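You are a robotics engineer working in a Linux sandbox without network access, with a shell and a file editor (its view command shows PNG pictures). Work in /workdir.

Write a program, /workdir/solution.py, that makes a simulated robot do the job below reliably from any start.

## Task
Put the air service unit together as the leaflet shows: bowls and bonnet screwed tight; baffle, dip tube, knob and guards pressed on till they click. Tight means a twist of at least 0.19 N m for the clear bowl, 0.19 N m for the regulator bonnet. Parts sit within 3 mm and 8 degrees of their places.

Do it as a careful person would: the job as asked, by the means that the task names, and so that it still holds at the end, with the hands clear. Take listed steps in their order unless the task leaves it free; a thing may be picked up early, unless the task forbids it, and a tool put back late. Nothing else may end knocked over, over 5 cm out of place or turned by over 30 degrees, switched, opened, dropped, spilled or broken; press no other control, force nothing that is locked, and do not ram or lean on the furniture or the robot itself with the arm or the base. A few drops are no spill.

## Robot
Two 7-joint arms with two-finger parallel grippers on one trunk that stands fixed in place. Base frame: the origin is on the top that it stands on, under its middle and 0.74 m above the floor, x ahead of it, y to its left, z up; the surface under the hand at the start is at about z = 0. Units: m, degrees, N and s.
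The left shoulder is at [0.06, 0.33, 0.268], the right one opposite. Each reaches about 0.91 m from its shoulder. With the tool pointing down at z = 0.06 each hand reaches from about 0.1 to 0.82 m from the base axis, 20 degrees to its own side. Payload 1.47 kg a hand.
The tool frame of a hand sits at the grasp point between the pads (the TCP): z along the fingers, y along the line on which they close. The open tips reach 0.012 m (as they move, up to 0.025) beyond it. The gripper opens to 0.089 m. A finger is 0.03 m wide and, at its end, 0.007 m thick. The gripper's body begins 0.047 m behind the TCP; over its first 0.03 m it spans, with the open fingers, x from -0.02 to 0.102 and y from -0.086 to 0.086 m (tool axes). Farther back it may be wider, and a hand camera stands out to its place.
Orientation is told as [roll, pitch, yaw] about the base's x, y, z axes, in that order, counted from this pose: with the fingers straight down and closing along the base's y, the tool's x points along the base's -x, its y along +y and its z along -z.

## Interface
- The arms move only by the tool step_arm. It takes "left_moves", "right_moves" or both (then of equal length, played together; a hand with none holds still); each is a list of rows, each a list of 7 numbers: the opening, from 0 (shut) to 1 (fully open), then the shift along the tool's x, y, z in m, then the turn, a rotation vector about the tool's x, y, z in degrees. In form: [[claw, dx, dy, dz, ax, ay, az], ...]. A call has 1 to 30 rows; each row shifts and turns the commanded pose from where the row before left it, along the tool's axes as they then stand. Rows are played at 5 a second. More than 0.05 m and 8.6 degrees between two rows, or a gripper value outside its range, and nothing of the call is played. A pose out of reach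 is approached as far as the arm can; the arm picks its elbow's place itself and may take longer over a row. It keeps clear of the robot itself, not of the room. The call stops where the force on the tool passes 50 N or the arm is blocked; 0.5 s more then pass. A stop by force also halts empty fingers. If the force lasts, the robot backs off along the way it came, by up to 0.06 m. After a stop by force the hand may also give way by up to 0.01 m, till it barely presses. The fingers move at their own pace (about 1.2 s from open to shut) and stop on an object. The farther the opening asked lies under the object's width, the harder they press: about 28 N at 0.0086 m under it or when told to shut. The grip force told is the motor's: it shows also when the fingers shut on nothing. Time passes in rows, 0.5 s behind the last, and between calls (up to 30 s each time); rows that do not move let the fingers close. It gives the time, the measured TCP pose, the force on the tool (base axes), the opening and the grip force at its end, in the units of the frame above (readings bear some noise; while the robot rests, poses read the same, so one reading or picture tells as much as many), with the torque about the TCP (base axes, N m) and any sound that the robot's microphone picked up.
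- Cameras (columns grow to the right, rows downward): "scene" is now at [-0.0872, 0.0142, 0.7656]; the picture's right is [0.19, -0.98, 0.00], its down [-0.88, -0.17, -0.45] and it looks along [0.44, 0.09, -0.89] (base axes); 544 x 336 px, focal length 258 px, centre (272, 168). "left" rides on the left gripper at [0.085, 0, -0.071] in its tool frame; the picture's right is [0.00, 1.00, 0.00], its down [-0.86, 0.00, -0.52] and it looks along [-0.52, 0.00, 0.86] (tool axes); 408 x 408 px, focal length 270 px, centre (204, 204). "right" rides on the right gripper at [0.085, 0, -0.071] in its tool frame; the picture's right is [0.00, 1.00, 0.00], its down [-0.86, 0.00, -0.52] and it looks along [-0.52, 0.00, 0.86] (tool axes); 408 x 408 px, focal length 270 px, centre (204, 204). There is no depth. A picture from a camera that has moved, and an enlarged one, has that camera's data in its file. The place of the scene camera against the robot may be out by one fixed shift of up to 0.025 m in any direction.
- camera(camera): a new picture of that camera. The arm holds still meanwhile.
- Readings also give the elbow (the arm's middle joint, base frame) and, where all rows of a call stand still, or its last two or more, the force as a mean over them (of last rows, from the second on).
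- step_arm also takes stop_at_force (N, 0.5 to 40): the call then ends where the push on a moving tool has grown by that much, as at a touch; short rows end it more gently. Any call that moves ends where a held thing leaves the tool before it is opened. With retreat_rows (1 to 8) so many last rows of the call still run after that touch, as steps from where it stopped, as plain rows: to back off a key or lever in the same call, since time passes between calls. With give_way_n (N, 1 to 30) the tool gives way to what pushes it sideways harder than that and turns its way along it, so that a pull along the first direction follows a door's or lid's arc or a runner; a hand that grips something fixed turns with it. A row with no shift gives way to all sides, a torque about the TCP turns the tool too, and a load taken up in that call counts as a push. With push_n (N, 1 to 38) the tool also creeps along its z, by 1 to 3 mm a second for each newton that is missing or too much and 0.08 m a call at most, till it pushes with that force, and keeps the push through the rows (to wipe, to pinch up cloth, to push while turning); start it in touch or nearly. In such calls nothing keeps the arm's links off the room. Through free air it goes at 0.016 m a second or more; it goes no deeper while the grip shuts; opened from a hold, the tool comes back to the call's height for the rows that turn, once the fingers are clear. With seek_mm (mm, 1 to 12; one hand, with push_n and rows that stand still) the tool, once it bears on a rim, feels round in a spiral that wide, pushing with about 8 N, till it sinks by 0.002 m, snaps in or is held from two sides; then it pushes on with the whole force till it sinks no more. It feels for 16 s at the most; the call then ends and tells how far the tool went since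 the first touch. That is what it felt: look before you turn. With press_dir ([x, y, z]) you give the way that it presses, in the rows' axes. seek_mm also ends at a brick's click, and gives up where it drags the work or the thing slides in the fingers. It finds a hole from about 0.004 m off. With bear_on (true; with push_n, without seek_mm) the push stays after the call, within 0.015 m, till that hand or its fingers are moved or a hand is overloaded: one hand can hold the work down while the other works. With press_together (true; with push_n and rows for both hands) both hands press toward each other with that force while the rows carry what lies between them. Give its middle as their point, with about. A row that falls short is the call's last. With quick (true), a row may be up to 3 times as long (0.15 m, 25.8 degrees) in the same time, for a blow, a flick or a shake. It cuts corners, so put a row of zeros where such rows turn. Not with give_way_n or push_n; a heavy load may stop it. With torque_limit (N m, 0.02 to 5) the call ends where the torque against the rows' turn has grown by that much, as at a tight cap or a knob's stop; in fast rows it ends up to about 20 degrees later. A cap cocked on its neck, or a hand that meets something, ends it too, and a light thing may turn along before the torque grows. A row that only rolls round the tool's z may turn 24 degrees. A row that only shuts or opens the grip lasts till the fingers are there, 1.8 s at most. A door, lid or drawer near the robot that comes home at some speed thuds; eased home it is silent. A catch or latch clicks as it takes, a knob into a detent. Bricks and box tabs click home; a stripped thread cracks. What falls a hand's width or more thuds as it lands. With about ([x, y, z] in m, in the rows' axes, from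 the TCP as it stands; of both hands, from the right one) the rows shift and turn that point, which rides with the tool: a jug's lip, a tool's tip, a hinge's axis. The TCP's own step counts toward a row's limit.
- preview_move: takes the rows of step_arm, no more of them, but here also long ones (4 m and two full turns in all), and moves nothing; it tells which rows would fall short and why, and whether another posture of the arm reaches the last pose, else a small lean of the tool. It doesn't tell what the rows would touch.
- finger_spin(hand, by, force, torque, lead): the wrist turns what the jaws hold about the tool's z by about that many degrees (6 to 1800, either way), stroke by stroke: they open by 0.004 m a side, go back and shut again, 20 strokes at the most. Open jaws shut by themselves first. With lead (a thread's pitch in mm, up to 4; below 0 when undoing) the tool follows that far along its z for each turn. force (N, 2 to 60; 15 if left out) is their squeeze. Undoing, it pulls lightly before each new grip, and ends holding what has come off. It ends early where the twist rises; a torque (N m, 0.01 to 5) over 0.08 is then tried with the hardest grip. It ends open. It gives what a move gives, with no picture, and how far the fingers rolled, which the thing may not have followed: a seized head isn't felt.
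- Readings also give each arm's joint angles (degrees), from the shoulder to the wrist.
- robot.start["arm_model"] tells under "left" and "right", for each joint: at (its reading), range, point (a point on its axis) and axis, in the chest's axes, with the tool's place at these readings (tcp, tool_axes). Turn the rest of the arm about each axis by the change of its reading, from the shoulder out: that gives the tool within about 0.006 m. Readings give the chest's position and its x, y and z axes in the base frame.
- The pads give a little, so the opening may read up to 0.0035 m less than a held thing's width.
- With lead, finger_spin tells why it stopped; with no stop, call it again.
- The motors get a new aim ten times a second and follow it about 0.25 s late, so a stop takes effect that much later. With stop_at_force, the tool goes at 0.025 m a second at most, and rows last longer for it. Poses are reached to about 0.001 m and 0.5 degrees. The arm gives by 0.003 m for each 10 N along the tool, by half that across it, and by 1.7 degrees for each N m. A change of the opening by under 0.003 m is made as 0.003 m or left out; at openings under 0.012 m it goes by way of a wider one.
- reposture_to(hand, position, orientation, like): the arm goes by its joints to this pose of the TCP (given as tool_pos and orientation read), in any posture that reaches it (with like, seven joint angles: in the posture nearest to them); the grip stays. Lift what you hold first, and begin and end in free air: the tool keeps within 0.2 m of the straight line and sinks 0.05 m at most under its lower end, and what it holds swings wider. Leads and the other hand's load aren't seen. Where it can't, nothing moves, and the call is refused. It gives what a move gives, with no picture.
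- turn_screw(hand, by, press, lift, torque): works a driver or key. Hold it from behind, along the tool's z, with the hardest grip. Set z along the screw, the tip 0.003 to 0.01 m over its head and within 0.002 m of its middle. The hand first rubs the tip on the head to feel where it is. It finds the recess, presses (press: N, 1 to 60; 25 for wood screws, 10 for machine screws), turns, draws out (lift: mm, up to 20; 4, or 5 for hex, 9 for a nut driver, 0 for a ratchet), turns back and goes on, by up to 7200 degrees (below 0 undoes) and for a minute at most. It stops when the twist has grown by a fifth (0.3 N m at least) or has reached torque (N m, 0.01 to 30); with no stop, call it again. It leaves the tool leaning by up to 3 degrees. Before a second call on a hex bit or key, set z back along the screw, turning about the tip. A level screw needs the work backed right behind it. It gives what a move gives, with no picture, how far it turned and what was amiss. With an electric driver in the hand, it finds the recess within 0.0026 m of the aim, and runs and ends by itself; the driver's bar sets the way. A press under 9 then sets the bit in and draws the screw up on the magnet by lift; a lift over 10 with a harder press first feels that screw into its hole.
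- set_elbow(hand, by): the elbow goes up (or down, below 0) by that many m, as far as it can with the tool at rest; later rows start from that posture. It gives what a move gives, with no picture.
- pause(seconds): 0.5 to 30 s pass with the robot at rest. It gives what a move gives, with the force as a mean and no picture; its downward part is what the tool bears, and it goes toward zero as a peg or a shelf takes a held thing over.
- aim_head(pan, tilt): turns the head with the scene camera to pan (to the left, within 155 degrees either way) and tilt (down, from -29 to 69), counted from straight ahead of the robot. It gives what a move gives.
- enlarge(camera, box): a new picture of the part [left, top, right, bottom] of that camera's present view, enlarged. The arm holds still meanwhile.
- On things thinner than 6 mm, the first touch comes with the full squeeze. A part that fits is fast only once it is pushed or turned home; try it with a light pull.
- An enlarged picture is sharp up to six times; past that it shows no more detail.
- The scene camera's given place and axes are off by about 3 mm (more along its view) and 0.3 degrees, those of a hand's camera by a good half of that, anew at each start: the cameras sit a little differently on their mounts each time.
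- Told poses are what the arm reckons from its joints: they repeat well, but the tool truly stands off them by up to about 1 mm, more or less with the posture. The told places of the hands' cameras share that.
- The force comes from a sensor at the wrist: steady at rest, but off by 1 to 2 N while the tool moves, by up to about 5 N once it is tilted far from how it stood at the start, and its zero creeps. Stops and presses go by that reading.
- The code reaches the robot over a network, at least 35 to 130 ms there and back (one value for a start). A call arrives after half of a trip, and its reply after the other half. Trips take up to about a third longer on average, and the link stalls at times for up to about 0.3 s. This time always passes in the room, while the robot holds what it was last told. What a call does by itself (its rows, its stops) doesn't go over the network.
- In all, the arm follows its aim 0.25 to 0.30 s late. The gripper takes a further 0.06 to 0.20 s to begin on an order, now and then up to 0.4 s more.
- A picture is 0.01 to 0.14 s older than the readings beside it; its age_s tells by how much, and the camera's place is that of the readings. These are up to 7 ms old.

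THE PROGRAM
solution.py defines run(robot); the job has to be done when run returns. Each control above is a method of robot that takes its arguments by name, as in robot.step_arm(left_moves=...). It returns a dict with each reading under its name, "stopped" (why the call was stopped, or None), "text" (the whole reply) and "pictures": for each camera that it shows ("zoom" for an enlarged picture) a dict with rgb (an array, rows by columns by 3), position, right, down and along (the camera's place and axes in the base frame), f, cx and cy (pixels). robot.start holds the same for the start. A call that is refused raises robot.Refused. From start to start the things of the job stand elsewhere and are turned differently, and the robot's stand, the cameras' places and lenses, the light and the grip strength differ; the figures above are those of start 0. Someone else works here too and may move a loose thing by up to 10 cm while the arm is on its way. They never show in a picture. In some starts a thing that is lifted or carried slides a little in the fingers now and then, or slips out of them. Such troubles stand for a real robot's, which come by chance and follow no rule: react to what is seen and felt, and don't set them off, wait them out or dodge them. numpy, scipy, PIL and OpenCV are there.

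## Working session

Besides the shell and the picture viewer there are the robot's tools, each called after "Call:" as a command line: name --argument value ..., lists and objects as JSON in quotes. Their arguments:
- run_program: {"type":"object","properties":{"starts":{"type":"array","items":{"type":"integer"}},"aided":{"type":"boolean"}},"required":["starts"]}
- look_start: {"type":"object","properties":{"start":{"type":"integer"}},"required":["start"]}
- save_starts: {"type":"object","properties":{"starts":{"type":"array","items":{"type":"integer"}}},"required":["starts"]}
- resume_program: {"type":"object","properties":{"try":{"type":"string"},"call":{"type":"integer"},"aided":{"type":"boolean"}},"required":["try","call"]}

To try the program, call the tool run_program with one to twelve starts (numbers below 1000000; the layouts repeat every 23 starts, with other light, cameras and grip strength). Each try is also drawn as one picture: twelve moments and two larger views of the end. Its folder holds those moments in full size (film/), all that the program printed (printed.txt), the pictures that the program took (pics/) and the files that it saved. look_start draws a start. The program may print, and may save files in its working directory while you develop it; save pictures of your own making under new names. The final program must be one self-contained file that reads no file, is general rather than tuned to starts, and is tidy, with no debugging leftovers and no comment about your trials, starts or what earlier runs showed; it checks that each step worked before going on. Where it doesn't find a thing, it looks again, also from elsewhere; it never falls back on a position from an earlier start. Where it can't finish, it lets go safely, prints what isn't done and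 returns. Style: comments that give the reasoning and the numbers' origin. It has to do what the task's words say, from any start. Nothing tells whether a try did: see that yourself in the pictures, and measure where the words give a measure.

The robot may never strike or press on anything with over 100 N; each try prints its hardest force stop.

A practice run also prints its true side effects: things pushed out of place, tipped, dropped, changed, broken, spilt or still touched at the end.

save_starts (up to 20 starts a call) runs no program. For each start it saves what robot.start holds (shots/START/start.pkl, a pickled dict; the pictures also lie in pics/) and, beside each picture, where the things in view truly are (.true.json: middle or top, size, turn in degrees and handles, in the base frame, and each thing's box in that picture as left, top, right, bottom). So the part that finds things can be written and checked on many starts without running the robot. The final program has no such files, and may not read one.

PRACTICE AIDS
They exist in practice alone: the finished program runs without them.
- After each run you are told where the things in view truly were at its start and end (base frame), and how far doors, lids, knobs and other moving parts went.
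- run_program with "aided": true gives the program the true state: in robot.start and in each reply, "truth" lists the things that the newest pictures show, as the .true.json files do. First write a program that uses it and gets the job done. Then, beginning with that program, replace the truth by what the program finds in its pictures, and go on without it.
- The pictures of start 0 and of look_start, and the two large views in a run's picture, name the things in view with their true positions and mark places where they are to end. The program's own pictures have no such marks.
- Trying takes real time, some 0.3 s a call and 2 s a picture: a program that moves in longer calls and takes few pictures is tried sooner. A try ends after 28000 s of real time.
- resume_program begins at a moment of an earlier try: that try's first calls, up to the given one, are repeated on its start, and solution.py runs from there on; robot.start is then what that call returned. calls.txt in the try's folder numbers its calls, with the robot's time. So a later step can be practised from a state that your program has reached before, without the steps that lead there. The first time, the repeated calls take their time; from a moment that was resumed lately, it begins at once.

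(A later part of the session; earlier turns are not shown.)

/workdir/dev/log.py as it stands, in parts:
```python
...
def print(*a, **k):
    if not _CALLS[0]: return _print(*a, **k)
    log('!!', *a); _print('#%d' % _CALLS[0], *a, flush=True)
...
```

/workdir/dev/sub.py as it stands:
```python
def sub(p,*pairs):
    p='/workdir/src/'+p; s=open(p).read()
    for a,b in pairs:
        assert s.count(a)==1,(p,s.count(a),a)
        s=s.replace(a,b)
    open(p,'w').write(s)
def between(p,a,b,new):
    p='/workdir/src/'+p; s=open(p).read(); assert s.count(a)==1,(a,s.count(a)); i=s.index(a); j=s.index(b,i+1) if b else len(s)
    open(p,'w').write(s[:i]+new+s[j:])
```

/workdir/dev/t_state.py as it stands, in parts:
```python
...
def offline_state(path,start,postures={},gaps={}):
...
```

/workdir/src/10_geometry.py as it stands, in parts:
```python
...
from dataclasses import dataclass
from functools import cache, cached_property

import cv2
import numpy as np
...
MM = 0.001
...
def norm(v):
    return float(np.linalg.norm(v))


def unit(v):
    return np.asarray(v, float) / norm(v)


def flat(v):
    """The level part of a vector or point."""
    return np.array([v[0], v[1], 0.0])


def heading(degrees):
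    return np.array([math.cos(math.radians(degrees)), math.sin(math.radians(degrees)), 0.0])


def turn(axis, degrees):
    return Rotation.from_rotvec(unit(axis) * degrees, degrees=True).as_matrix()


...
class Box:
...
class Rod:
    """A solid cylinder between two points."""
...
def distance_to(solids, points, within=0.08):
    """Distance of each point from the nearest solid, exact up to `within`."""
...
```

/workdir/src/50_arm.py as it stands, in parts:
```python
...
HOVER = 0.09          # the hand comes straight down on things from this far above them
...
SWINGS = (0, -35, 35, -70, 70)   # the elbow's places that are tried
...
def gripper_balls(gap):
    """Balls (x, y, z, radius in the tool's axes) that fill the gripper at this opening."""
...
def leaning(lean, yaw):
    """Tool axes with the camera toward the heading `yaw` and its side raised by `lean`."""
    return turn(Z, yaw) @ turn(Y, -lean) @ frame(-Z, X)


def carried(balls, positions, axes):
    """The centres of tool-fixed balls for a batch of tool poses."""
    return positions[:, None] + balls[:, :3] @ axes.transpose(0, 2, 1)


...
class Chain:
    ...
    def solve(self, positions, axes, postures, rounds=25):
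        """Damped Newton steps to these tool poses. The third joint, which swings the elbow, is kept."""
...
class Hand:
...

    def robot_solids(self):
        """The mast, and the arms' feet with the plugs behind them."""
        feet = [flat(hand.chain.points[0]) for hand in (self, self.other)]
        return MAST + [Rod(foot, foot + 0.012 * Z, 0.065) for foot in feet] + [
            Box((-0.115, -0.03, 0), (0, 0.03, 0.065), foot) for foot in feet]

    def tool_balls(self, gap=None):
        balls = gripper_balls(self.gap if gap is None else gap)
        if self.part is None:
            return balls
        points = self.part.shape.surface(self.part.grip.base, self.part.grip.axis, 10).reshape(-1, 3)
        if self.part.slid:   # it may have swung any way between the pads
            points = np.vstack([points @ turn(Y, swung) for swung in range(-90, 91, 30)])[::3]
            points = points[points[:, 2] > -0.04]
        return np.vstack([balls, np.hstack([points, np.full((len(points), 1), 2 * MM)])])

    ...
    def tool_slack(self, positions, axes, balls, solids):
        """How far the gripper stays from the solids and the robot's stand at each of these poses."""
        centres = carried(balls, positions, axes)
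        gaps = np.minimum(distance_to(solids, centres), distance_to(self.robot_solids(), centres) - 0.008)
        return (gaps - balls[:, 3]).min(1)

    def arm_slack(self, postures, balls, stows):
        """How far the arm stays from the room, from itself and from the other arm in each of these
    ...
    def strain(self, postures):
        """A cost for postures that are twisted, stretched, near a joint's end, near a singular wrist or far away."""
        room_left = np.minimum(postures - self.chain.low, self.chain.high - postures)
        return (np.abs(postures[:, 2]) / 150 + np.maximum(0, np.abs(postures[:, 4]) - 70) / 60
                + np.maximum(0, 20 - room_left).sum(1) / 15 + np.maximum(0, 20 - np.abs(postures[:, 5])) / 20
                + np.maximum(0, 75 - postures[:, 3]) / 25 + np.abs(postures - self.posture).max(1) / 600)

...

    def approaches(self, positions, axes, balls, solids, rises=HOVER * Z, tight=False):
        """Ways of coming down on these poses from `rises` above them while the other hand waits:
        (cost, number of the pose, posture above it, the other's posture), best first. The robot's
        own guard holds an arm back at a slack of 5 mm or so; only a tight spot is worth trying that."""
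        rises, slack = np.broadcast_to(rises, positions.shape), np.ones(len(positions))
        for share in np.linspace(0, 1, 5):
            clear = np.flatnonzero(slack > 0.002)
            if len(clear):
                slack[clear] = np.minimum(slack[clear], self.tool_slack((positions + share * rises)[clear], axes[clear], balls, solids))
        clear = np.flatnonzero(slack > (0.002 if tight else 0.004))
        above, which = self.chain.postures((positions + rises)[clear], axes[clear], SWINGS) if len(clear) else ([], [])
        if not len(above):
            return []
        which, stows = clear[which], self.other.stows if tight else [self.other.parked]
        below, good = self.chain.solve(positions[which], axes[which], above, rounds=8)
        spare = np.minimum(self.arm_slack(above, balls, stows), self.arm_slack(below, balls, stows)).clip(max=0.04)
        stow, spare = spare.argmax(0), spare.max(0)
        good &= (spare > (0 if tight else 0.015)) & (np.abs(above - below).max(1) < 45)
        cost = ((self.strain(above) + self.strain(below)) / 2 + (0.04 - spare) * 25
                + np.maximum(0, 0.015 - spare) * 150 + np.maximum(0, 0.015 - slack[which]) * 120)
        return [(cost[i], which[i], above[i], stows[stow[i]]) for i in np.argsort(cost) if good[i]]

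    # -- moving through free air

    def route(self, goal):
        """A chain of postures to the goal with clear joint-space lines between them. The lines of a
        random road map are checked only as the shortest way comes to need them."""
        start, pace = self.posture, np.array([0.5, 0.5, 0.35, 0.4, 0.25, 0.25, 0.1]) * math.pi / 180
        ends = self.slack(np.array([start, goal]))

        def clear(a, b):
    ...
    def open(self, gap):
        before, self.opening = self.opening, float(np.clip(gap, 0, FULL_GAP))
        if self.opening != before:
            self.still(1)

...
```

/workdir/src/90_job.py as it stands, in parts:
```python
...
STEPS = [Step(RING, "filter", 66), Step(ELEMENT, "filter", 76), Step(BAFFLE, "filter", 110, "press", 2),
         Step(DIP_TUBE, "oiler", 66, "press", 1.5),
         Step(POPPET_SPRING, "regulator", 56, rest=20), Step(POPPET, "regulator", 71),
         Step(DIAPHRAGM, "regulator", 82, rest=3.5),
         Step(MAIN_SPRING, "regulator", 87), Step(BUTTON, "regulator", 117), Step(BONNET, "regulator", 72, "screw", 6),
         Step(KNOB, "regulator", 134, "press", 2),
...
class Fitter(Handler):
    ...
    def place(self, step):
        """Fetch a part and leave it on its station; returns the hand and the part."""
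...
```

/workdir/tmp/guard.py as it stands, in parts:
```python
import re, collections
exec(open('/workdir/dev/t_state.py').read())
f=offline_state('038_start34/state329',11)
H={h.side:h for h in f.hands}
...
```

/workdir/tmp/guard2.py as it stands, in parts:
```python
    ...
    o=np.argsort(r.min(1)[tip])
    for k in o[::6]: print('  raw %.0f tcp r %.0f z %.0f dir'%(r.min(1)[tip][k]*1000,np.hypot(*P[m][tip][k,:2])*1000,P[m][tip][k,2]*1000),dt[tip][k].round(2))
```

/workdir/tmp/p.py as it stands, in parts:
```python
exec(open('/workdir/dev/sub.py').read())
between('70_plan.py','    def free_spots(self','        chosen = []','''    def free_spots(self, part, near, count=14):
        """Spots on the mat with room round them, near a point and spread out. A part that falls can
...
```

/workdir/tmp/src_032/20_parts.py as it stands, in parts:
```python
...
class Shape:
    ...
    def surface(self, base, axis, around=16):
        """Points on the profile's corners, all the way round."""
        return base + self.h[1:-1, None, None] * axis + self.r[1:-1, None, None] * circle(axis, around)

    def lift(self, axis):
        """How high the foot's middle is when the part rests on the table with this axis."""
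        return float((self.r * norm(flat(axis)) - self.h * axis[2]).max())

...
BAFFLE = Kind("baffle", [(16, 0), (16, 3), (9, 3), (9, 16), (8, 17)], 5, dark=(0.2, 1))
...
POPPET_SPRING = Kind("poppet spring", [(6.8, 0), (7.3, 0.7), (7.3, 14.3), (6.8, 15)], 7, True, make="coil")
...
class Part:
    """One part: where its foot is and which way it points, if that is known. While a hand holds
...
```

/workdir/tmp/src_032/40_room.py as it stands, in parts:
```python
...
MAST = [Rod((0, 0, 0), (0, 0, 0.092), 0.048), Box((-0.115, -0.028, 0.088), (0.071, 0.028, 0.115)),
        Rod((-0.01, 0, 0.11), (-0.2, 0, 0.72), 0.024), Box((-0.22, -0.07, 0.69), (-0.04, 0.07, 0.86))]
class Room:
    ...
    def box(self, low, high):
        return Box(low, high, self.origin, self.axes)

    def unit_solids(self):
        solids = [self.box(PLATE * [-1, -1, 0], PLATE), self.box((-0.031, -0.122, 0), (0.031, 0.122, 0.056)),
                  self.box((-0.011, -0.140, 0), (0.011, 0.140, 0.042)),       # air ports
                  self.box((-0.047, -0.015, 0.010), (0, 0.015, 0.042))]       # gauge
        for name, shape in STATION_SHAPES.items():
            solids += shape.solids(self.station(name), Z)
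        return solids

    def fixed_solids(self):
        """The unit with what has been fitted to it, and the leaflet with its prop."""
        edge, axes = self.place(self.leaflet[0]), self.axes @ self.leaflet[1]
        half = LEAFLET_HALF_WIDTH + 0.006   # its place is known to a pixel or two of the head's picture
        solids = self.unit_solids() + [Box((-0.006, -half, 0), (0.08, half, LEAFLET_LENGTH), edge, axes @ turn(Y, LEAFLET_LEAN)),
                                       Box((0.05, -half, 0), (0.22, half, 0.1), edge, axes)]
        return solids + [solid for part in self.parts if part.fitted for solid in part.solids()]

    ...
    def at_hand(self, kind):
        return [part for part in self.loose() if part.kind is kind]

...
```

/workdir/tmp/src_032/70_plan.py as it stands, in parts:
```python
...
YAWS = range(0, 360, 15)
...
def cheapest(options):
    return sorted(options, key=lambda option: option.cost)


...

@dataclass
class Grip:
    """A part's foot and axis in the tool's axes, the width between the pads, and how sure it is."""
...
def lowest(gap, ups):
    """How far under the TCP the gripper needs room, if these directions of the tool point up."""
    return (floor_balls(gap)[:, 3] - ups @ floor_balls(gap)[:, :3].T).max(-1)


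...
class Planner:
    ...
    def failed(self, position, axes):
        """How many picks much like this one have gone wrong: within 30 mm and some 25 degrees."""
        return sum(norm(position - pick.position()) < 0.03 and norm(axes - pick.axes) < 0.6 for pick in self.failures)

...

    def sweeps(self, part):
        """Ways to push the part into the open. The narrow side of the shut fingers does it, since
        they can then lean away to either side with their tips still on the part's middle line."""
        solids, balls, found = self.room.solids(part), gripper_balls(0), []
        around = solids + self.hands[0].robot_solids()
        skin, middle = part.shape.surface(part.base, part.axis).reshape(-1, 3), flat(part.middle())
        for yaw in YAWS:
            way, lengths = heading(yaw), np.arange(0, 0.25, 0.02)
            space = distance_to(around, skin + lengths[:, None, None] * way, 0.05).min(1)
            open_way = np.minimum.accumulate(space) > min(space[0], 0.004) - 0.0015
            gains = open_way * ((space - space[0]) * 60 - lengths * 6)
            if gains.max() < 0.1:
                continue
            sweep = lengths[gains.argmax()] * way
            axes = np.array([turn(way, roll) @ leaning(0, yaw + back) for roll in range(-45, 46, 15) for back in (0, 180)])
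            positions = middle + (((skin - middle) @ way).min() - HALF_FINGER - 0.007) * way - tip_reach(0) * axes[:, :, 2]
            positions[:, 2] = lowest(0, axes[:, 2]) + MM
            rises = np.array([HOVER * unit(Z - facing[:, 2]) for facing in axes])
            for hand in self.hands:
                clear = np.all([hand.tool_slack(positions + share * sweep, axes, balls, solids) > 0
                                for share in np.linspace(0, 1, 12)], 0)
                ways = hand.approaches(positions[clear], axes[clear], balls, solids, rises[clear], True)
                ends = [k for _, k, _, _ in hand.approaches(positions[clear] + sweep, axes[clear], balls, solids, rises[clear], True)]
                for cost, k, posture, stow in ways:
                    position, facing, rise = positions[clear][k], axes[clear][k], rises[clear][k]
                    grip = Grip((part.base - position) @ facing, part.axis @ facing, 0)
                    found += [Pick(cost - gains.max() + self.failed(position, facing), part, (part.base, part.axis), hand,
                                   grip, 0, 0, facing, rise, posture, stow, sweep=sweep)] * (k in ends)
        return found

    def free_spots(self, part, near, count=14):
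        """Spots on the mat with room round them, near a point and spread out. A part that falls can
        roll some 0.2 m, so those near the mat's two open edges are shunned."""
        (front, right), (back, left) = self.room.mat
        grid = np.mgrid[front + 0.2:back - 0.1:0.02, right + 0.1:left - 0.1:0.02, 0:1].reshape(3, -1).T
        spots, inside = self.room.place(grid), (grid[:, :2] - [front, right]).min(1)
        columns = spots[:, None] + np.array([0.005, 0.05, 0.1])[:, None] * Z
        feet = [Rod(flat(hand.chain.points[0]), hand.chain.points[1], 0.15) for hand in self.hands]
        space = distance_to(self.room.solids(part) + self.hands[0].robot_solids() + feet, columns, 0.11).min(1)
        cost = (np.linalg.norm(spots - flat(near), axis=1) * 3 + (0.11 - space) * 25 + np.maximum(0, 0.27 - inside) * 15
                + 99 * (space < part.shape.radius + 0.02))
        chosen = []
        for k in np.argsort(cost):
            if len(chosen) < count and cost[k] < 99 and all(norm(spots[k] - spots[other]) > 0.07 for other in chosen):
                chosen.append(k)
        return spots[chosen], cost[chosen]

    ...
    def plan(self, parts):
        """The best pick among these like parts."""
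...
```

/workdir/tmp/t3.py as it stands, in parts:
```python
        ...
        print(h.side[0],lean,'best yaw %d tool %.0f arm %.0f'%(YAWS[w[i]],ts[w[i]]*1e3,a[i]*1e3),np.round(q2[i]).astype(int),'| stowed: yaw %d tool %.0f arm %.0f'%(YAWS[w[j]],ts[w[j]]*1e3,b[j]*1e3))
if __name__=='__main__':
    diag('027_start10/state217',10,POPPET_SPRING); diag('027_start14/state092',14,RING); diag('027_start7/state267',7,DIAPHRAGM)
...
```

```bash
cd /workdir && cp -r src tmp/src_038
cat > tmp/ed1.py <<'E'
exec(open('/workdir/dev/sub.py').read())
between('50_arm.py','    def robot_solids(self):','    def tool_balls(', '''    def robot_solids(self):
        """The mast, and the arms' columns with their feet and the plugs behind them."""
        feet = [flat(hand.chain.points[0]) for hand in (self, self.other)]
        return MAST + [solid for foot in feet for solid in (
            Rod(foot, foot + 0.16 * Z, 0.054), Rod(foot, foot + 0.012 * Z, 0.063), Box((-0.115, -0.03, 0), (0, 0.03, 0.065), foot))]

''')
between('50_arm.py','    def approaches(self','    # -- moving through free air','''    def approaches(self, positions, axes, balls, solids, rises=HOVER * Z, tight=False, sweeps=None):
        """Ways of coming down on these poses from `rises` above them, and of going on by `sweeps`,
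        while the other hand waits: (cost, number of the pose, posture above it, the other's
        posture), best first. The robot's own guard holds an arm back at a slack of 5 mm or so;
        only a tight spot is worth trying that."""
        way = [positions + share * rises for share in np.linspace(1, 0, 5)]
        if sweeps is not None:
            way += [positions + share * sweeps for share in np.linspace(0, 1, 13)[1:]]
            way += [way[-1] + share * rises for share in np.linspace(0, 1, 5)[1:]]
        slack = np.ones(len(positions))
        for points in way[4:] + way[:4]:
            clear = np.flatnonzero(slack > 0.002)
            if len(clear):
                slack[clear] = np.minimum(slack[clear], self.tool_slack(points[clear], axes[clear], balls, solids))
        clear = np.flatnonzero(slack > (0.002 if tight else 0.004))
        above, which = self.chain.postures(way[0][clear], axes[clear], SWINGS) if len(clear) else ([], [])
        if not len(above):
            return []
        which, stows = clear[which], self.other.stows if tight else [self.other.parked]
        postures, good = [above], True
        for points in way[4::4]:
            reached, solved = self.chain.solve(points[which], axes[which], postures[-1], rounds=8)
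            good &= solved & (np.abs(reached - postures[-1]).max(1) < 45)
            postures.append(reached)
        spare = np.min([self.arm_slack(each, balls, stows) for each in postures], 0).clip(max=0.04)
        stow, spare = spare.argmax(0), spare.max(0)
        good &= spare > (0 if tight else 0.015)
        cost = (np.mean([self.strain(each) for each in postures], 0) + (0.04 - spare) * 25
                + np.maximum(0, 0.015 - spare) * 150 + np.maximum(0, 0.015 - slack[which]) * 120)
        return [(cost[i], which[i], above[i], stows[stow[i]]) for i in np.argsort(cost) if good[i]]

''')
between('70_plan.py','    def sweeps(self, part):','    def free_spots(','''    def sweeps(self, part):
        """Ways to push the part into the open, and rather toward the unit than away from it."""
        solids, balls, tries = self.room.solids(part), gripper_balls(0), []
        around = solids + self.hands[0].robot_solids()
        skin, middle = part.shape.surface(part.base, part.axis).reshape(-1, 3), flat(part.middle())
        costs, places, facings = pushing_poses(round(skin[:, 2].max(), 2))
        for yaw in YAWS:
            way, lengths = heading(yaw), np.arange(0, 0.25, 0.02)
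            space = distance_to(around, skin + lengths[:, None, None] * way, 0.05).min(1)
            open_way = np.minimum.accumulate(space) > min(space[0], 0.004) - 0.0015
            gains = open_way * ((space - space[0]) * 60 - lengths * (6 - 4 * way @ unit(self.room.origin - middle)))
            if gains.max() > 0.1:
                behind = middle + (((skin - middle) @ way).min() - 0.007) * way
                positions, axes = behind + places @ turn(Z, yaw).T, turn(Z, yaw) @ facings
                slack = self.hands[0].tool_slack(positions, axes, balls, solids)
                tries += [(costs[k] - gains.max() + self.failed(positions[k], axes[k]), max(0, 0.015 - slack[k]) * 120,
                           positions[k], axes[k], lengths[gains.argmax()] * way) for k in np.flatnonzero(slack > 0.002)]
        tries.sort(key=lambda each: each[0] + each[1])
        found = []
        for first in range(0, len(tries), 60):   # the arms' postures are slow to find
            costs, _, positions, axes, sweeps = map(np.array, zip(*tries[first:first + 60]))
            rises = np.array([HOVER * unit(Z - facing[:, 2]) for facing in axes])
            for hand in self.hands:
                for cost, k, posture, stow in hand.approaches(positions, axes, balls, solids, rises, True, sweeps):
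                    grip = Grip((part.base - positions[k]) @ axes[k], part.axis @ axes[k], 0)
                    found.append(Pick(cost + costs[k], part, (part.base, part.axis), hand, grip, 0, 0, axes[k], rises[k],
                                      posture, stow, sweep=sweeps[k]))
            if found and cheapest(found)[0].cost < costs[-1] + 2.5 + first / 300:
                break
        return found

''')
sub('70_plan.py',('''@dataclass
class Pick:''','''@cache
def pushing_poses(height):
    """Poses in which the shut fingers' broad or narrow side pushes a part of this height along x,
    with its back at the origin: their costs, positions and axes. The hand may lean any way that
    leaves that side square to the push, and the tips need only just cover the part's middle."""
    balls, found = gripper_balls(0), []
    for pitch, roll, yaw in product((-40, -20, 0, 20), range(-60, 61, 15), YAWS[::6]):
        axes = turn(Y, pitch) @ turn(X, roll) @ leaning(0, yaw)
        position = (lowest(0, axes[2]) + MM) * Z
        x, y, z = (position + balls[:, :3] @ axes.T).T
        fronts, tips = np.where(z - balls[:, 3] < height, x + balls[:, 3], -1), y[z < 0.011]
        if len(tips) and balls[fronts.argmax(), 2] > 0:
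            found += [((pitch ** 2 + roll ** 2) / 6000 + 25 * abs(side - tips.mean()), position - [fronts.max(), side, 0], axes)
                      for side in (tips.min(), tips.mean(), tips.max())]
    return [np.array(values) for values in zip(*found)]


@dataclass
class Pick:'''))
sub('10_geometry.py',('from functools import cache, cached_property\n','from functools import cache, cached_property\nfrom itertools import product\n'))
E
python3 tmp/ed1.py && ./build.sh dev/log.py && cat dev/t_plan.py | head -40
cat > dev/t_sweep.py <<'E'
exec(open('/workdir/dev/t_state.py').read())
def report(f,kind):
    t=time.time()
    try: p=f.planner.plan(f.room.at_hand(kind))
    except Trouble as e: print('   NONE',round(time.time()-t,1)); return None
    h=p.hand; balls=gripper_balls(p.gap)
    pts=np.array([p.position()+s*(p.sweep if p.sweep is not None else p.rise) for s in np.linspace(0,1,20)])
    c=carried(balls,pts,np.tile(p.axes,(20,1,1)))
    raw=min((np.hypot(*(c-x.chain.points[0]).transpose(2,0,1)[:2])-balls[:,3]).min() for x in f.hands)
    print('  ',h.side,'cost %.2f'%p.cost,'sweep',None if p.sweep is None else p.sweep.round(3),'lean',p.lean,p.lean_down,'z',p.axes[:,2].round(2),'x',p.axes[:,0].round(2),'raw %.0f'%(raw*1000),p.posture.round(),'%.1fs'%(time.time()-t))
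    return p
if __name__=='__main__':
    for path,lay,kind in (('038_start34/state329',11,POPPET_SPRING),('038_start34/state425',11,POPPET_SPRING),('038_start55/state213',9,BAFFLE)):
        f=offline_state(path,lay)
        if not f.room.at_hand(kind):
            part=next(p for p in f.room.parts if p.kind is kind)
            part.base,part.axis=(np.array([0.031,-0.2544,0]),Z) if lay==11 else (np.array([0.0012,0.073,0.0155]),unit([0.7637,-0.4432,-0.4695]))
        print(path)
        for k in range(4):
            p=report(f,kind)
            if p is None: break
            f.planner.failures.append(p)
E
python3 dev/t_sweep.py
```

```text
2367 solution.py
exec(open('/workdir/solution.py').read()); exec(open('/workdir/dev/util.py').read())
log=lambda *a:None
for n in map(int,sys.argv[1:]):
    b=layout(n); P=Planner(b.room,b.hands); out=[]; t00=time.time()
    for step in STEPS:
        s=''; parts=b.room.at_hand(step.kind)
        if not parts: out.append(step.kind.name+':unseen'); continue
        part=parts[0]
        for k in range(4):
            try: pk=P.plan(parts)
            except Trouble as t: s+='FAIL'; break
            part=pk.part; s+='%s%.1f'%(pk.hand.side[0].upper(),pk.cost)
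            if pk.lean_down is None: break
            s+='(%d>%d)'%(pk.lean,pk.lean_down)
            pos,ax,_=P.put_down(part,pk.hand,pk.grip,pk.lean_down,part.middle())[0]
            part.base,part.axis=pos-HOVER*Z+ax@pk.grip.base,ax@pk.grip.axis
        if s.count('(')>(step.kind.shape.height>0.05) or 'FAIL' in s or pk.cost>1.5: out.append(part.kind.name.replace(' ','')[:7]+':'+s)
        part.base,part.axis,part.fitted=b.room.station(step.station)+step.seat*MM*Z,Z,True
    print(n,' '.join(out),'%.0fs'%(time.time()-t00),flush=True)
038_start34/state329
   right cost 0.71 sweep [0.12 0.   0.  ] lean 0 None z [-0.24 -0.71 -0.66] x [ 0.94  0.   -0.34] raw 75 [ 85. -11.   0. 156.  10.  83.  71.] 1.6s
   right cost 0.73 sweep [0.12 0.   0.  ] lean 0 None z [-0.24 -0.71 -0.66] x [-0.94  0.    0.34] raw 75 [  85.  -11.    0.  156.   10.   83. -109.] 1.2s
   right cost 1.49 sweep [-0.08  0.    0.  ] lean 0 None z [-0.24 -0.71 -0.66] x [-0.94  0.    0.34] raw 75 [  73.   -8.    0.  153.    1.   84. -116.] 1.4s
   right cost 1.70 sweep [-0.08  0.    0.  ] lean 0 None z [-0.24 -0.71 -0.66] x [ 0.94 -0.   -0.34] raw 75 [ 73.  -8.   0. 153.   1.  84.  64.] 1.4s
038_start34/state425
   right cost 2.05 sweep [0.069 0.04  0.   ] lean 0 None z [ 0.56 -0.49 -0.66] x [-0.81 -0.47 -0.34] raw 76 [137.  -8.   0. 153.  -1.  84. -64.] 1.9s
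   right cost 2.06 sweep [0.069 0.04  0.   ] lean 0 None z [ 0.56 -0.49 -0.66] x [0.81 0.47 0.34] raw 76 [137.  -8.   0. 153.  -1.  84. 116.] 1.9s
   right cost 3.05 sweep [0.069 0.04  0.   ] lean 0 None z [ 0.56 -0.49 -0.66] x [-0.81 -0.47 -0.34] raw 76 [137.  -8.   0. 153.  -1.  84. -64.] 1.4s
   right cost 3.06 sweep [0.069 0.04  0.   ] lean 0 None z [ 0.56 -0.49 -0.66] x [0.81 0.47 0.34] raw 76 [137.  -8.   0. 153.  -1.  84. 116.] 1.4s
038_start55/state213
   right cost 0.44 sweep [0.1 0.  0. ] lean 0 None z [ 0.33 -0.26 -0.91] x [ 0.09  0.97 -0.24] raw 117 [ 53.  40.  70. 109. -44.  88.  53.] 2.3s
   left cost 0.63 sweep [0.077 0.021 0.   ] lean 0 None z [ 0.62 -0.57 -0.54] x [0.74 0.2  0.64] raw 146 [ 160.   -5.    0.  157.  -51.   73. -166.] 1.8s
   right cost 0.95 sweep [-0.1  0.   0. ] lean 0 None z [-0.33 -0.26 -0.91] x [-0.09  0.97 -0.24] raw 116 [ 49.  16.  35. 120.  10.  65. -14.] 1.0s
   right cost 1.44 sweep [0.1 0.  0. ] lean 0 None z [ 0.33 -0.26 -0.91] x [ 0.09  0.97 -0.24] raw 117 [ 53.  40.  70. 109. -44.  88.  53.] 1.2s
```

```bash
cd /workdir && cat > dev/t_cover.py <<'E'
__name__='x'; exec(open('/workdir/dev/t_sweep.py').read())
seed=int(sys.argv[1]); rng=np.random.default_rng(seed); N=int(sys.argv[2]); where=sys.argv[3].split(',')
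path,lay=(('038_start34/state329',11),('038_start55/state164',9))[seed%2]
f=offline_state(path,lay); kinds=[s.kind for s in STEPS[:-1]]; bad=0
for n in range(N):
    kind=kinds[rng.integers(len(kinds))]; tilt=rng.choice([r for r in kind.rests]); w=where[rng.integers(len(where))]
    axis=turn(Z,rng.uniform(0,360))@turn(Y,tilt)@Z; phi=rng.uniform(-120,120); gap=rng.uniform(0,0.015)
    part=Part(kind); part.axis=axis; old=f.room.parts
    if w=='mast': c,d=np.zeros(3),heading(phi); sol=[Rod((0,0,0),(0,0,0.1),0.045)]
    elif w=='base': c,d=flat(f.hands[n%2].chain.points[0]),heading(phi); sol=[Rod(c,c+0.1*Z,0.063)]
    elif w=='unit': c,d=f.room.place([0,rng.uniform(-.12,.12),0]),heading(phi*1.5); sol=f.room.unit_solids()
    elif w=='leaf': c,d=f.room.place(f.room.leaflet[0]+[0.01,rng.uniform(-.2,.2),0]),-f.room.axes[:,0]; sol=f.room.fixed_solids()
    elif w=='wall': c,d=f.room.place([rng.uniform(-.3,.3),0.6,0]),-f.room.axes[:,1]; sol=[f.room.box((-2,0.6,-1),(2,2,2))]
    for r in np.arange(0,0.3,0.001):
        part.base=c+r*d+kind.shape.lift(axis)*Z-flat(axis)*kind.shape.height/2
        skin=kind.shape.surface(part.base,axis).reshape(-1,3)
        if distance_to(sol,np.vstack([skin,part.middle()])).min()>gap: break
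    f.room.parts=[p for p in old if p.kind is not kind or p.fitted]
    f.room.parts=[p for p in f.room.parts if p.fitted or p.base is not None and norm(p.middle()-part.middle())>0.08]+[part]
    if distance_to(f.room.solids(part)+f.hands[0].robot_solids()[1:],skin).min()<-0.002: f.room.parts=old; continue
    print(w,kind.name,'tilt',tilt,'phi %.0f gap %.0f'%(phi,gap*1000),part.middle().round(3),end='')
    bad+=report(f,kind) is None; sys.stdout.flush()
    f.room.parts=old
print('bad',bad,'of',N)
E
(timeout 560 python3 dev/t_cover.py 0 60 mast,base > tmp/c0.txt 2>&1 &  timeout 560 python3 dev/t_cover.py 1 60 mast,base > tmp/c1.txt 2>&1; wait); cat tmp/c0.txt tmp/c1.txt | grep -c . ; grep -h "NONE\|bad\|Error" tmp/c0.txt tmp/c1.txt; echo; grep -h -o "raw [0-9]* " tmp/c0.txt tmp/c1.txt | awk '$2<90' | sort | uniq -c | tr '\n' ';'
```

```text
122
mast main spring tilt 90 phi 86 gap 1 [0.004 0.055 0.01 ]   NONE 4.5
mast poppet spring tilt 0 phi 31 gap 14 [0.057 0.034 0.007]   NONE 1.6
mast poppet tilt 90 phi -18 gap 9 [ 0.061 -0.02   0.007]   NONE 1.4
mast poppet tilt 90 phi -20 gap 11 [ 0.063 -0.023  0.007]   NONE 1.5
mast spring button tilt 90 phi 25 gap 14 [0.06  0.027 0.013]   NONE 1.7
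bad 5 of 60
base dip tube tilt 0 phi 80 gap 1 [0.073 0.403 0.03 ]   NONE 3.7
mast baffle tilt 118 phi 32 gap 6 [0.056 0.035 0.012]   NONE 2.1
base swirl ring tilt 90 phi 88 gap 9 [0.063 0.42  0.017]   NONE 6.1
mast swirl ring tilt 0 phi 21 gap 13 [0.07  0.027 0.005]   NONE 1.4
mast baffle tilt 0 phi -45 gap 5 [ 0.047 -0.046  0.008]   NONE 1.5
base main spring tilt 90 phi 97 gap 0 [0.049 0.413 0.01 ]   NONE 4.5
mast dip tube tilt 94 phi -33 gap 11 [ 0.054 -0.035  0.009]   NONE 4.7
mast bowl tilt 90 phi -34 gap 1 [ 0.043 -0.029  0.022]   NONE 4.1
bad 8 of 60

      1 raw 65 ;      3 raw 66 ;      4 raw 68 ;      1 raw 69 ;      5 raw 70 ;      3 raw 71 ;      1 raw 72 ;      2 raw 73 ;      2 raw 74 ;      4 raw 75 ;      4 raw 76 ;      3 raw 77 ;      5 raw 78 ;      1 raw 79 ;      1 raw 80 ;      1 raw 81 ;      7 raw 82 ;      3 raw 83 ;      2 raw 84 ;      1 raw 85 ;
```

```bash
cd /workdir && python3 - <<'E'
exec(open('/workdir/dev/sub.py').read())
sub('70_plan.py',("product((-40, -20, 0, 20), range(-60, 61, 15), YAWS[::6])","product((-40, -20, 0, 20), range(-72, 73, 12), YAWS[::6])"))
E
./build.sh dev/log.py; (timeout 560 python3 dev/t_cover.py 0 60 mast,base > tmp/c0.txt 2>&1 &  timeout 560 python3 dev/t_cover.py 1 60 mast,base > tmp/c1.txt 2>&1; wait); grep -h "NONE\|bad\|Error" tmp/c0.txt tmp/c1.txt; echo; grep -h -o "raw [0-9]* " tmp/c0.txt tmp/c1.txt | awk '$2<90' | sort | uniq -c | tr '\n' ';' | tr -s ' '
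```

```text
2367 solution.py
mast main spring tilt 90 phi 86 gap 1 [0.004 0.055 0.01 ]   NONE 4.1
mast poppet spring tilt 0 phi 31 gap 14 [0.057 0.034 0.007]   NONE 1.7
mast poppet tilt 90 phi -18 gap 9 [ 0.061 -0.02   0.007]   NONE 1.4
mast poppet tilt 90 phi -20 gap 11 [ 0.063 -0.023  0.007]   NONE 1.4
mast spring button tilt 90 phi 25 gap 14 [0.06  0.027 0.013]   NONE 1.8
bad 5 of 60
base dip tube tilt 0 phi 80 gap 1 [0.073 0.403 0.03 ]   NONE 3.3
mast baffle tilt 118 phi 32 gap 6 [0.056 0.035 0.012]   NONE 1.8
base swirl ring tilt 90 phi 88 gap 9 [0.063 0.42  0.017]   NONE 5.5
mast swirl ring tilt 0 phi 21 gap 13 [0.07  0.027 0.005]   NONE 1.5
mast baffle tilt 0 phi -45 gap 5 [ 0.047 -0.046  0.008]   NONE 1.4
base main spring tilt 90 phi 97 gap 0 [0.049 0.413 0.01 ]   NONE 5.3
mast dip tube tilt 94 phi -33 gap 11 [ 0.054 -0.035  0.009]   NONE 4.9
mast bowl tilt 90 phi -34 gap 1 [ 0.043 -0.029  0.022]   NONE 4.2
bad 8 of 60

 1 raw 65 ; 3 raw 66 ; 5 raw 68 ; 1 raw 69 ; 4 raw 70 ; 4 raw 71 ; 1 raw 72 ; 3 raw 74 ; 5 raw 75 ; 5 raw 76 ; 3 raw 77 ; 5 raw 78 ; 1 raw 79 ; 2 raw 80 ; 6 raw 82 ; 3 raw 83 ; 1 raw 84 ; 1 raw 85 ;
```

```bash
cd /workdir && (timeout 560 python3 dev/t_cover.py 2 60 unit,leaf,wall > tmp/c0.txt 2>&1 &  timeout 560 python3 dev/t_cover.py 3 60 unit,leaf,wall > tmp/c1.txt 2>&1; wait); cat tmp/c0.txt tmp/c1.txt | cut -d' ' -f1 | sort | uniq -c; grep -h "NONE\|bad\|Error" tmp/c0.txt tmp/c1.txt
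```

```text
      2 bad
     33 leaf
     39 unit
     48 wall
unit spring button tilt 90 phi -93 gap 0 [0.248 0.126 0.013]   NONE 3.0
wall swirl ring tilt 90 phi 113 gap 4 [0.155 0.679 0.017]   NONE 3.0
wall poppet spring tilt 0 phi -56 gap 11 [0.035 0.671 0.008]   NONE 1.1
wall swirl ring tilt 0 phi -2 gap 1 [0.186 0.671 0.005]   NONE 0.5
bad 4 of 60
wall baffle tilt 118 phi -107 gap 6 [0.049 0.568 0.012]   NONE 1.6
wall spring button tilt 0 phi 66 gap 6 [0.01  0.571 0.006]   NONE 0.9
wall swirl ring tilt 90 phi 77 gap 4 [0.287 0.575 0.017]   NONE 2.9
wall baffle tilt 118 phi -26 gap 11 [0.051 0.566 0.012]   NONE 1.6
wall baffle tilt 0 phi -85 gap 4 [0.202 0.569 0.009]   NONE 1.0
wall swirl ring tilt 0 phi -56 gap 11 [0.183 0.562 0.005]   NONE 1.2
wall spring button tilt 90 phi 34 gap 6 [0.212 0.571 0.013]   NONE 1.9
wall baffle tilt 180 phi 90 gap 14 [0.079 0.559 0.009]   NONE 6.6
wall diaphragm tilt 130 phi -63 gap 4 [0.117 0.565 0.011]   NONE 2.2
wall spring button tilt 180 phi 46 gap 13 [0.137 0.563 0.006]   NONE 3.3
bad 10 of 60
```

```bash
cd /workdir && python3 - <<'E'
exec(open('/workdir/dev/sub.py').read())
sub('70_plan.py',("range(-72, 73, 12)","range(-60, 61, 15)"))
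E
./build.sh dev/log.py; grep -n "!!" runs/031_start1/log.txt | head -5; ls runs/031_start1/film runs/031_start1/pics | head -30; cat src/55_seeing.py
```

```text
2367 solution.py
157:#380 !! bonnet: the bonnet slipped out of the fingers
158:#461 !! bonnet: the bonnet is not to be found
159:#542 !! bonnet: the bonnet is not to be found
160:#621 !! bonnet: the bonnet is not to be found
161:#699 !! bonnet: the bonnet is not to be found
runs/031_start1/film:
00_0s.png
01_54s.png
02_138s.png
03_221s.png
04_436s.png
05_672s.png
06_920s.png
07_1134s.png
08_1548s.png
09_1907s.png
10_2472s.png
11_2610s.png

runs/031_start1/pics:
000_left.json
000_left.png
000_right.json
000_right.png
000_scene.json
000_scene.png
001_zoom.json
001_zoom.png
006_zoom.json
006_zoom.png
007_zoom.json
007_zoom.png
008_zoom.json
008_zoom.png
009_zoom.json
# ---------------------------------------------------------------- telling the parts apart

def grown(mask, pixels):
    size = 2 * max(1, round(pixels)) + 1
    return cv2.dilate(mask.astype(np.uint8), cv2.getStructuringElement(cv2.MORPH_ELLIPSE, (size, size))) > 0


def open_mat(picture, hand):
    """The pixels in which bare mat would show, were it not for the loose parts."""
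    room, (width, height) = hand.room, picture.size
    pixels = np.stack(np.meshgrid(np.arange(width), np.arange(height)), -1) + 0.5
    ground = room.local(picture.ground(pixels))[..., :2]
    on_mat = ((ground > room.mat[0] + 0.015) & (ground < room.mat[1] - 0.015)).all(-1)
    clouds = [solid.points() for solid in room.fixed_solids() + hand.robot_solids()]
    for centre, radius in zip(*(np.concatenate(both) for both in zip(hand.body(), hand.other.body()))):
        if norm(centre - picture.eye) > radius + 0.03:
            clouds.append(centre + 1.1 * radius * circle(centre - picture.eye, 12))
    clouds += hand.in_the_way() + hand.other.in_the_way()
    return on_mat & ~grown(picture.patch(clouds), 0.003 / picture.grain(flat(picture.eye)))


def unclipped(picture, free):
    """The picture with its blue put back where bright light has run it into the top of its range:
    the pixels just under the top show how much blue goes with the mat's green."""
    red, green, blue = cv2.split(picture.smooth)
    bright = free & (blue > 215) & (blue < 248)
    if bright.sum() > 200:
        blue = np.where(blue < 248, blue, np.maximum(blue, green * np.median(blue[bright] / (green[bright] + 1e-3))))
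    return cv2.merge([red, green, blue])


def off_colour(picture, free):
    """The pixels whose hue is not the mat's, holes filled. Shadows keep the hue, and even a clear
    bowl greys it by 0.08; light and lens shade it slowly, which a quadratic takes up."""
    hue = np.log(unclipped(picture, free) + 12) @ [[-1, -1], [0, 2], [1, -1]]
    v, u = np.mgrid[-1:1:free.shape[0] * 1j, -1:1:free.shape[1] * 1j]
    terms = np.stack([1 + 0 * u, u, v, u * u, u * v, v * v], -1)
    if free.sum() < 500:
        return np.zeros_like(free)
    off = np.linalg.norm(hue - np.median(hue[free], 0), axis=2)
    for _ in range(3):
        mat = free & (off <= max(0.03, np.percentile(off[free], 55)))
        known = terms[mat][::7]
        fit = np.linalg.solve(known.T @ known + np.diag([0, 1, 1, 9, 9, 9]), known.T @ hue[mat][::7])
        off = np.linalg.norm(hue - terms @ fit, axis=2)
    return binary_fill_holes(free & (off > 0.025 + 2 * np.median(off[mat])))


def colour_masks(picture, mat):
    """The pixels that are red, warm (orange to yellow), green, blue, or dark beside the mat. The
    mat's pale blue shows the camera's colour cast; the rest of how it varies comes from the light."""
    colours = unclipped(picture, mat)
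    seen = np.median(colours[mat], 0) + 1
    balanced = colours * (np.float32([0.86, 1, 1.08]) * seen[1] / seen) ** 0.7
    hue, saturation, value = cv2.split(cv2.cvtColor(balanced, cv2.COLOR_RGB2HSV))
    tint = np.digitize(hue, [12, 75, 175, 290]) % 4
    tinted = (saturation > np.where(tint == 3, 0.46, 0.22)) & (value > 45)
    masks = {name: tinted & (tint == k) for k, name in enumerate(("red", "warm", "green", "blue"))}
    return masks | dict(dark=~tinted & (value < 0.55 * np.median(value[mat])))


def overlap(picture, blob, free, shape, base, axis, above):
    """How well a part in this pose covers the blob and nothing else; also its silhouette."""
    silhouette = picture.silhouette(shape, base, axis, above)
    shown = silhouette & free
    if shown.sum() < 0.5 * silhouette.sum():
        return 0.0, shown
    return (shown & blob).sum() / max((shown | blob).sum(), 1), shown


def best_poses(picture, blob, free, kind, tilt, above):
    """The pose at this tilt in which the part covers the blob best, and the best that points the
    other way or, for a short spring, crosswise: overlap, base, axis."""
    small, shape = picture.shrunk(3), kind.shape
    blob, free = blob[1::3, 1::3], free[1::3, 1::3]
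    middle, along = np.argwhere(blob).mean(0)[::-1] + 0.5, (above + shape.height) / 2

    def pose(yaw):
        axis = turn(Z, yaw) @ turn(Y, tilt) @ Z
        level = shape.lift(axis) + axis[2] * along
        base = small.ground(middle, level) - axis * along
        for _ in range(2):
            _, shown = overlap(small, blob, free, shape, base, axis, above)
            if shown.any():
                base = base + small.ground(middle, level) - small.ground(np.argwhere(shown).mean(0)[::-1] + 0.5, level)
        return overlap(small, blob, free, shape, base, axis, above)[0], base, axis

    if tilt % 180 == 0:
        return [pose(0)]
    yaws = sorted(range(0, 360, 15), key=lambda yaw: -pose(yaw)[0])
    others = [yaw for yaw in yaws if 100 < abs(yaw - yaws[0]) < 260 and not kind.reversible
              or 50 < (yaw - yaws[0]) % 180 < 130 and kind.make == "coil"]
    return [max((pose(yaw + off) for off in (-7, -3.5, 0, 3.5, 7)), key=lambda found: found[0]) for yaw in yaws[:1] + others[:1]]


def on_table(axis):
    """The ways in which a resting part's pose can be out."""
    return shifts([X, Y], 0.004) + (turns([Z], 6) if abs(axis[2]) < 0.99 else [])


def wrong_end(picture, shape, base, axis):
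    """Whether the end that a cap turns to the camera belies this pose: its top has no edges on it,
    and its hollow foot has. The bar for an edge is set by the grain of the picture."""
    top = np.dot(picture.eye - base, axis) > shape.height / 2
    middle = base + top * shape.height * axis
    if angle(picture.eye - middle, axis if top else -axis) > 68:
        return False
    xx, _, yy = picture.slopes
    face = picture.patch([middle + 0.8 * shape.radius * circle(axis, 24)])
    return face.any() and top == (((xx + yy)[face] > max(9, 16 * np.median(xx + yy))).mean() > 0.03)


def coil_share(picture, shape, base, axis):
    """How much of the contrast on a spring's near side lies across the coils that it has in this
    pose: 0.5 by chance; in the true pose at least 0.92 if it stands, and 0.85 if it lies."""
    outward = circle(axis, 36)
    outward = outward[outward @ (picture.eye - base) > 0]
    points = base + np.linspace(0.1, 0.9, 30)[:, None, None] * shape.height * axis + 0.85 * shape.radius * outward
    at, normals = picture.normals(points.reshape(-1, 3), np.tile(np.cross(axis, outward), (30, 1)))
    (u, v), (nx, ny) = np.clip(at, 0, picture.size - 1).astype(int).T, normals.T
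    xx, xy, yy = (slope[v, u] for slope in picture.slopes)
    return (xx * nx * nx + 2 * xy * nx * ny + yy * ny * ny).sum() / (xx + yy + 1e-6).sum()


def recognise(picture, blob, free, mat, kinds, screens):
    """The kinds and resting poses that could explain a blob, best first: (merit, kind, base, axis).
    An outline often fits more than one pose, so those that parts are put out in get a lead."""
    colours = colour_masks(picture, mat)
    shares, warm = {name: mask[blob].mean() for name, mask in colours.items()}, colours["warm"] & blob
    between_coils = 0.003 / picture.grain(picture.ground(np.argwhere(blob).mean(0)[::-1]))
    filled = {"coil": ~grown(~grown(blob, between_coils), between_coils)}
    poses = [(*pose, kind, tilt, above) for kind in kinds if kind.likeness(shares) > 0.2 for tilt in kind.rests
             for above in {0, 0 if tilt else kind.clear}
             for pose in best_poses(picture, filled.get(kind.make, blob), free, kind, tilt, above)]
    merits = []
    for cover, base, axis, kind, tilt, above in sorted(poses, key=lambda pose: -pose[0])[:8]:
        if cover > 0.5:
            base, axis = search_shape(picture, kind.shape, base, axis, 0.003)   # a tinted shadow can swell the blob
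            base, axis, share = fit_shape([picture], kind.shape, base, axis, on_table(axis), screens, widths=(10, 7, 5, 3, 2))
            cover = overlap(picture, filled.get(kind.make, blob), free, kind.shape, base, axis, above)[0]
            merit = (2 * cover + share + kind.likeness(shares)) / 4
            if kind.make == "coil":
                merit -= 2 * max(0, (0.85 if tilt else 0.92) - coil_share(picture, kind.shape, base, axis))
            elif tilt and kind.shape.height < 0.05:
                merit -= 0.06
            if kind.brass:
                # Seen end on, a bowl's outline is the same either way round, but its drain shows.
                brass = grown(picture.silhouette(kind.shape, base, axis, kind.brass), 0.004 / picture.grain(base))
                merit -= 0.15 * (1 - min(1, (warm & brass).sum() * picture.grain(base) ** 2 / 25e-6))
            if kind.make == "cap" and wrong_end(picture, kind.shape, base, axis):
                merit -= 0.15
            merits.append((merit, kind, base, axis))
    return sorted(merits, key=lambda merit: -merit[0])


def close_up(hand, middle, radius):
    return hand.look(middle + radius * circle(middle - hand.view().eye, 8))


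def in_sight(hand, part, base, axis):
    """Whether nothing stands between the hand's camera and a part."""
    return hand.view().visible(spaced(base, base + axis * part.shape.height, 3), hand.fingers() + hand.room.solids(part)).all()


def measure(hand, part):
    """A resting part's pose by an enlarged picture, or None if its outline isn't within 6 mm."""
    picture = close_up(hand, part.middle(), 0.012 + 0.55 * part.shape.diagonal)
    base, axis = search_shape(picture, part.shape, part.base, part.axis, 0.006)
    screens = hand.fingers() + hand.room.solids(part)
    base, axis, share = fit_shape([picture], part.shape, base, axis, on_table(axis), screens, widths=(8, 6, 4, 3, 2))
    log("measure", part.kind.name, (base - part.base) * 1000, angle(axis, part.axis), share, base * 1000)
    return (base, axis) if share > 0.4 else None


def in_view(picture, part, free):
    """Whether most of the part shows, and not at so flat an angle that it merges with others."""
    silhouette = part.silhouette(picture)
    return (picture.inside(picture.pixels(part.shape.surface(part.base, part.axis))).all()
            and (silhouette & free).sum() > 0.6 * silhouette.sum() and angle(picture.eye - part.middle(), Z) < 55)


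def seems_in_place(picture, part, marks, free):
    """Whether the part's outline is filled and has mat round it."""
    grain, silhouette = picture.grain(part.middle()), part.silhouette(picture)
    shown = part.silhouette(picture, part.kind.clear if part.axis[2] > 0.99 else 0) & free
    slack = 0.003 / grain + 1
    halo = grown(silhouette, slack + 0.004 / grain) & ~grown(silhouette, slack) & free
    return marks[shown].sum() >= 0.6 * shown.sum() and marks[halo].sum() <= 0.35 * halo.sum()


def blobs(mask):
    count, labels = cv2.connectedComponents(mask.astype(np.uint8))
    return [labels == k for k in range(1, count)]


def known_patch(picture, parts):
    mask = np.zeros(picture.size[::-1], bool)
    for part in parts:
        mask |= grown(part.silhouette(picture), 0.003 / picture.grain(part.middle()) + 1)
    return mask


def look_round(hand):
    """Bring the places of the loose parts up to date with what this hand's camera shows, and tell
    whether any has changed."""
    room, picture = hand.room, hand.look()
    free = open_mat(picture, hand)
    marks = off_colour(picture, free)
    places, seen = [part.base for part in room.parts], [part for part in room.loose() if in_view(picture, part, free)]
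    for part in seen:
        if not seems_in_place(picture, part, marks, free) and measure(hand, part) is None:
            log("not in place", part.kind.name, part.base)
            part.lose()
    for blob in blobs(marks & ~known_patch(picture, room.loose())):
        spots = picture.ground(np.argwhere(blob)[:, ::-1] + 0.5, 0.01)
        centre = spots.mean(0)
        radius = np.linalg.norm(spots - centre, axis=1).max()
        # It may be a part that is missing or, near the hand, one that was moved here from out of sight.
        candidates = [part for part in room.parts if part.base is None]
        if norm(flat(centre - hand.pose[0])) < 0.12:
            candidates += [part for part in room.loose() if part not in seen and norm(part.middle() - centre) < 0.14]
        # The smallest part covers 170 square mm.
        if candidates and blob.sum() * picture.grain(centre) ** 2 > 60e-6 and radius < 0.1:
            for _, kind, base, axis in identify(hand, centre, radius, 0.72)[:1]:
                for part in [part for part in candidates if part.kind is kind][:1]:
                    part.base, part.axis = base, axis
    return any(part.base is not place for part, place in zip(room.parts, places))


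def identify(hand, centre, radius, least, skip=None):
    """Take a closer look at a blob: what it could be, if anything fits with the least merit."""
    picture = close_up(hand, centre, 0.012 + 1.4 * radius)
    free = open_mat(picture, hand)
    marks = off_colour(picture, free)
    mat = free & ~marks
    free &= ~known_patch(picture, hand.room.loose(skip))
    near = picture.patch([centre + radius * circle(Z, 12)])
    blob = max(blobs(marks & free), key=lambda blob: (blob & near).sum(), default=None)
    if blob is not None and blob.sum() > 200 and mat.any() and picture.inside(np.argwhere(blob)[:, ::-1], 1).all():
        kinds = list(dict.fromkeys(part.kind for part in hand.room.parts))
        guesses = recognise(picture, blob, free, mat, kinds, hand.fingers())
        # A piece of a big part can pass for a small one, so a blob that is cut off has to fit better.
        cut = 1 - free[grown(blob, 2) & ~blob].mean()
        log("identify" if skip is None else "second look", centre, radius, cut, *[x for m, k, b, a in guesses[:1] for x in (m, k.name, b, a)])
        keep_blob(picture, blob, free, mat, hand)
        if guesses and guesses[0][0] > least + 0.4 * cut:
            return guesses
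    return []


def second_look(hand, part):
    """Whether a picture from close by agrees on what a part is and which way it points; it takes
    a clearly better fit to overrule what was known."""
    guesses = identify(hand, part.middle(), part.shape.diagonal / 2, 0.8, part)
    for merit, kind, _, axis in guesses:
        off = angle(axis, part.axis)
        if kind is part.kind and (off < 30 or kind.reversible and off > 150) and merit > guesses[0][0] - 0.03:
            return True
    for _, kind, base, axis in guesses[:1]:
        part.lose()
        if kind is part.kind:
            part.base, part.axis = base, axis
    return not guesses


class GripMarks:
    """The edges that a held part shows across the hand camera's picture. Light and background
    change as it is carried, but the edges keep their pixels unless it moves in the fingers."""

    def __init__(self, hand):
        kind, (base, axis) = hand.part.kind, hand.held()
        middle = base + axis * kind.shape.height / 2
        self.box = hand.view().box_round(middle + (0.012 + 0.55 * kind.shape.diagonal) * circle(middle - hand.view().eye, 8))
        picture = hand.look(box=self.box)
        self.grain = picture.grain(middle)
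        # Through a clear part the background shows, so only its brass counts.
        mask = grown(picture.silhouette(kind.shape, base, axis, kind.brass if kind.clear else 0), 3)
        between = np.abs(np.arange(picture.size[0]) - picture.pixels(middle)[0]) < 0.4 * hand.gap / self.grain
        mask &= between | ~picture.patch([finger.points() for finger in hand.fingers()])
        xx, xy, yy = picture.slopes
        slots = np.round(np.arctan2(2 * xy, xx - yy) * 6 / np.pi).astype(int) % 12
        crest = (yy > 9) & (yy >= np.roll(yy, 1, 0)) & (yy > np.roll(yy, -1, 0))
        self.rows, self.columns = np.nonzero(mask & crest & (np.abs(slots - 6) <= 3))
        self.slots = slots[self.rows, self.columns]
        self.full = self.found(picture, np.zeros(1, int))[0]
        keep(picture, hand.part, hand)

    def found(self, picture, shifts_down):
        rows = np.clip(self.rows + shifts_down[:, None], 0, picture.size[1] - 1)
        return np.array(picture.edge_maps)[self.slots, rows, self.columns].sum(1)

    def moved(self, hand):
        """Whether most of the edges are gone, or are found better 1.5 to 8 mm up or down."""
        picture, reach = hand.look(box=self.box), int(0.008 / self.grain)
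        offsets = np.arange(-reach, reach + 1)
        found, away = self.found(picture, offsets) / max(self.full, 1), np.abs(offsets) * self.grain
        here, elsewhere = found[away < 0.5 * MM + self.grain / 2].max(), found[away > 1.5 * MM].max()
        log("in hand", hand.part.kind.name, len(self.rows), here, elsewhere, offsets[found.argmax()] * self.grain * 1000, hand.gap * 1000, true_in_hand(hand))
        keep(picture, hand.part, hand)
        return len(self.rows) > 30 and here < max(0.4, elsewhere - 0.08)
```

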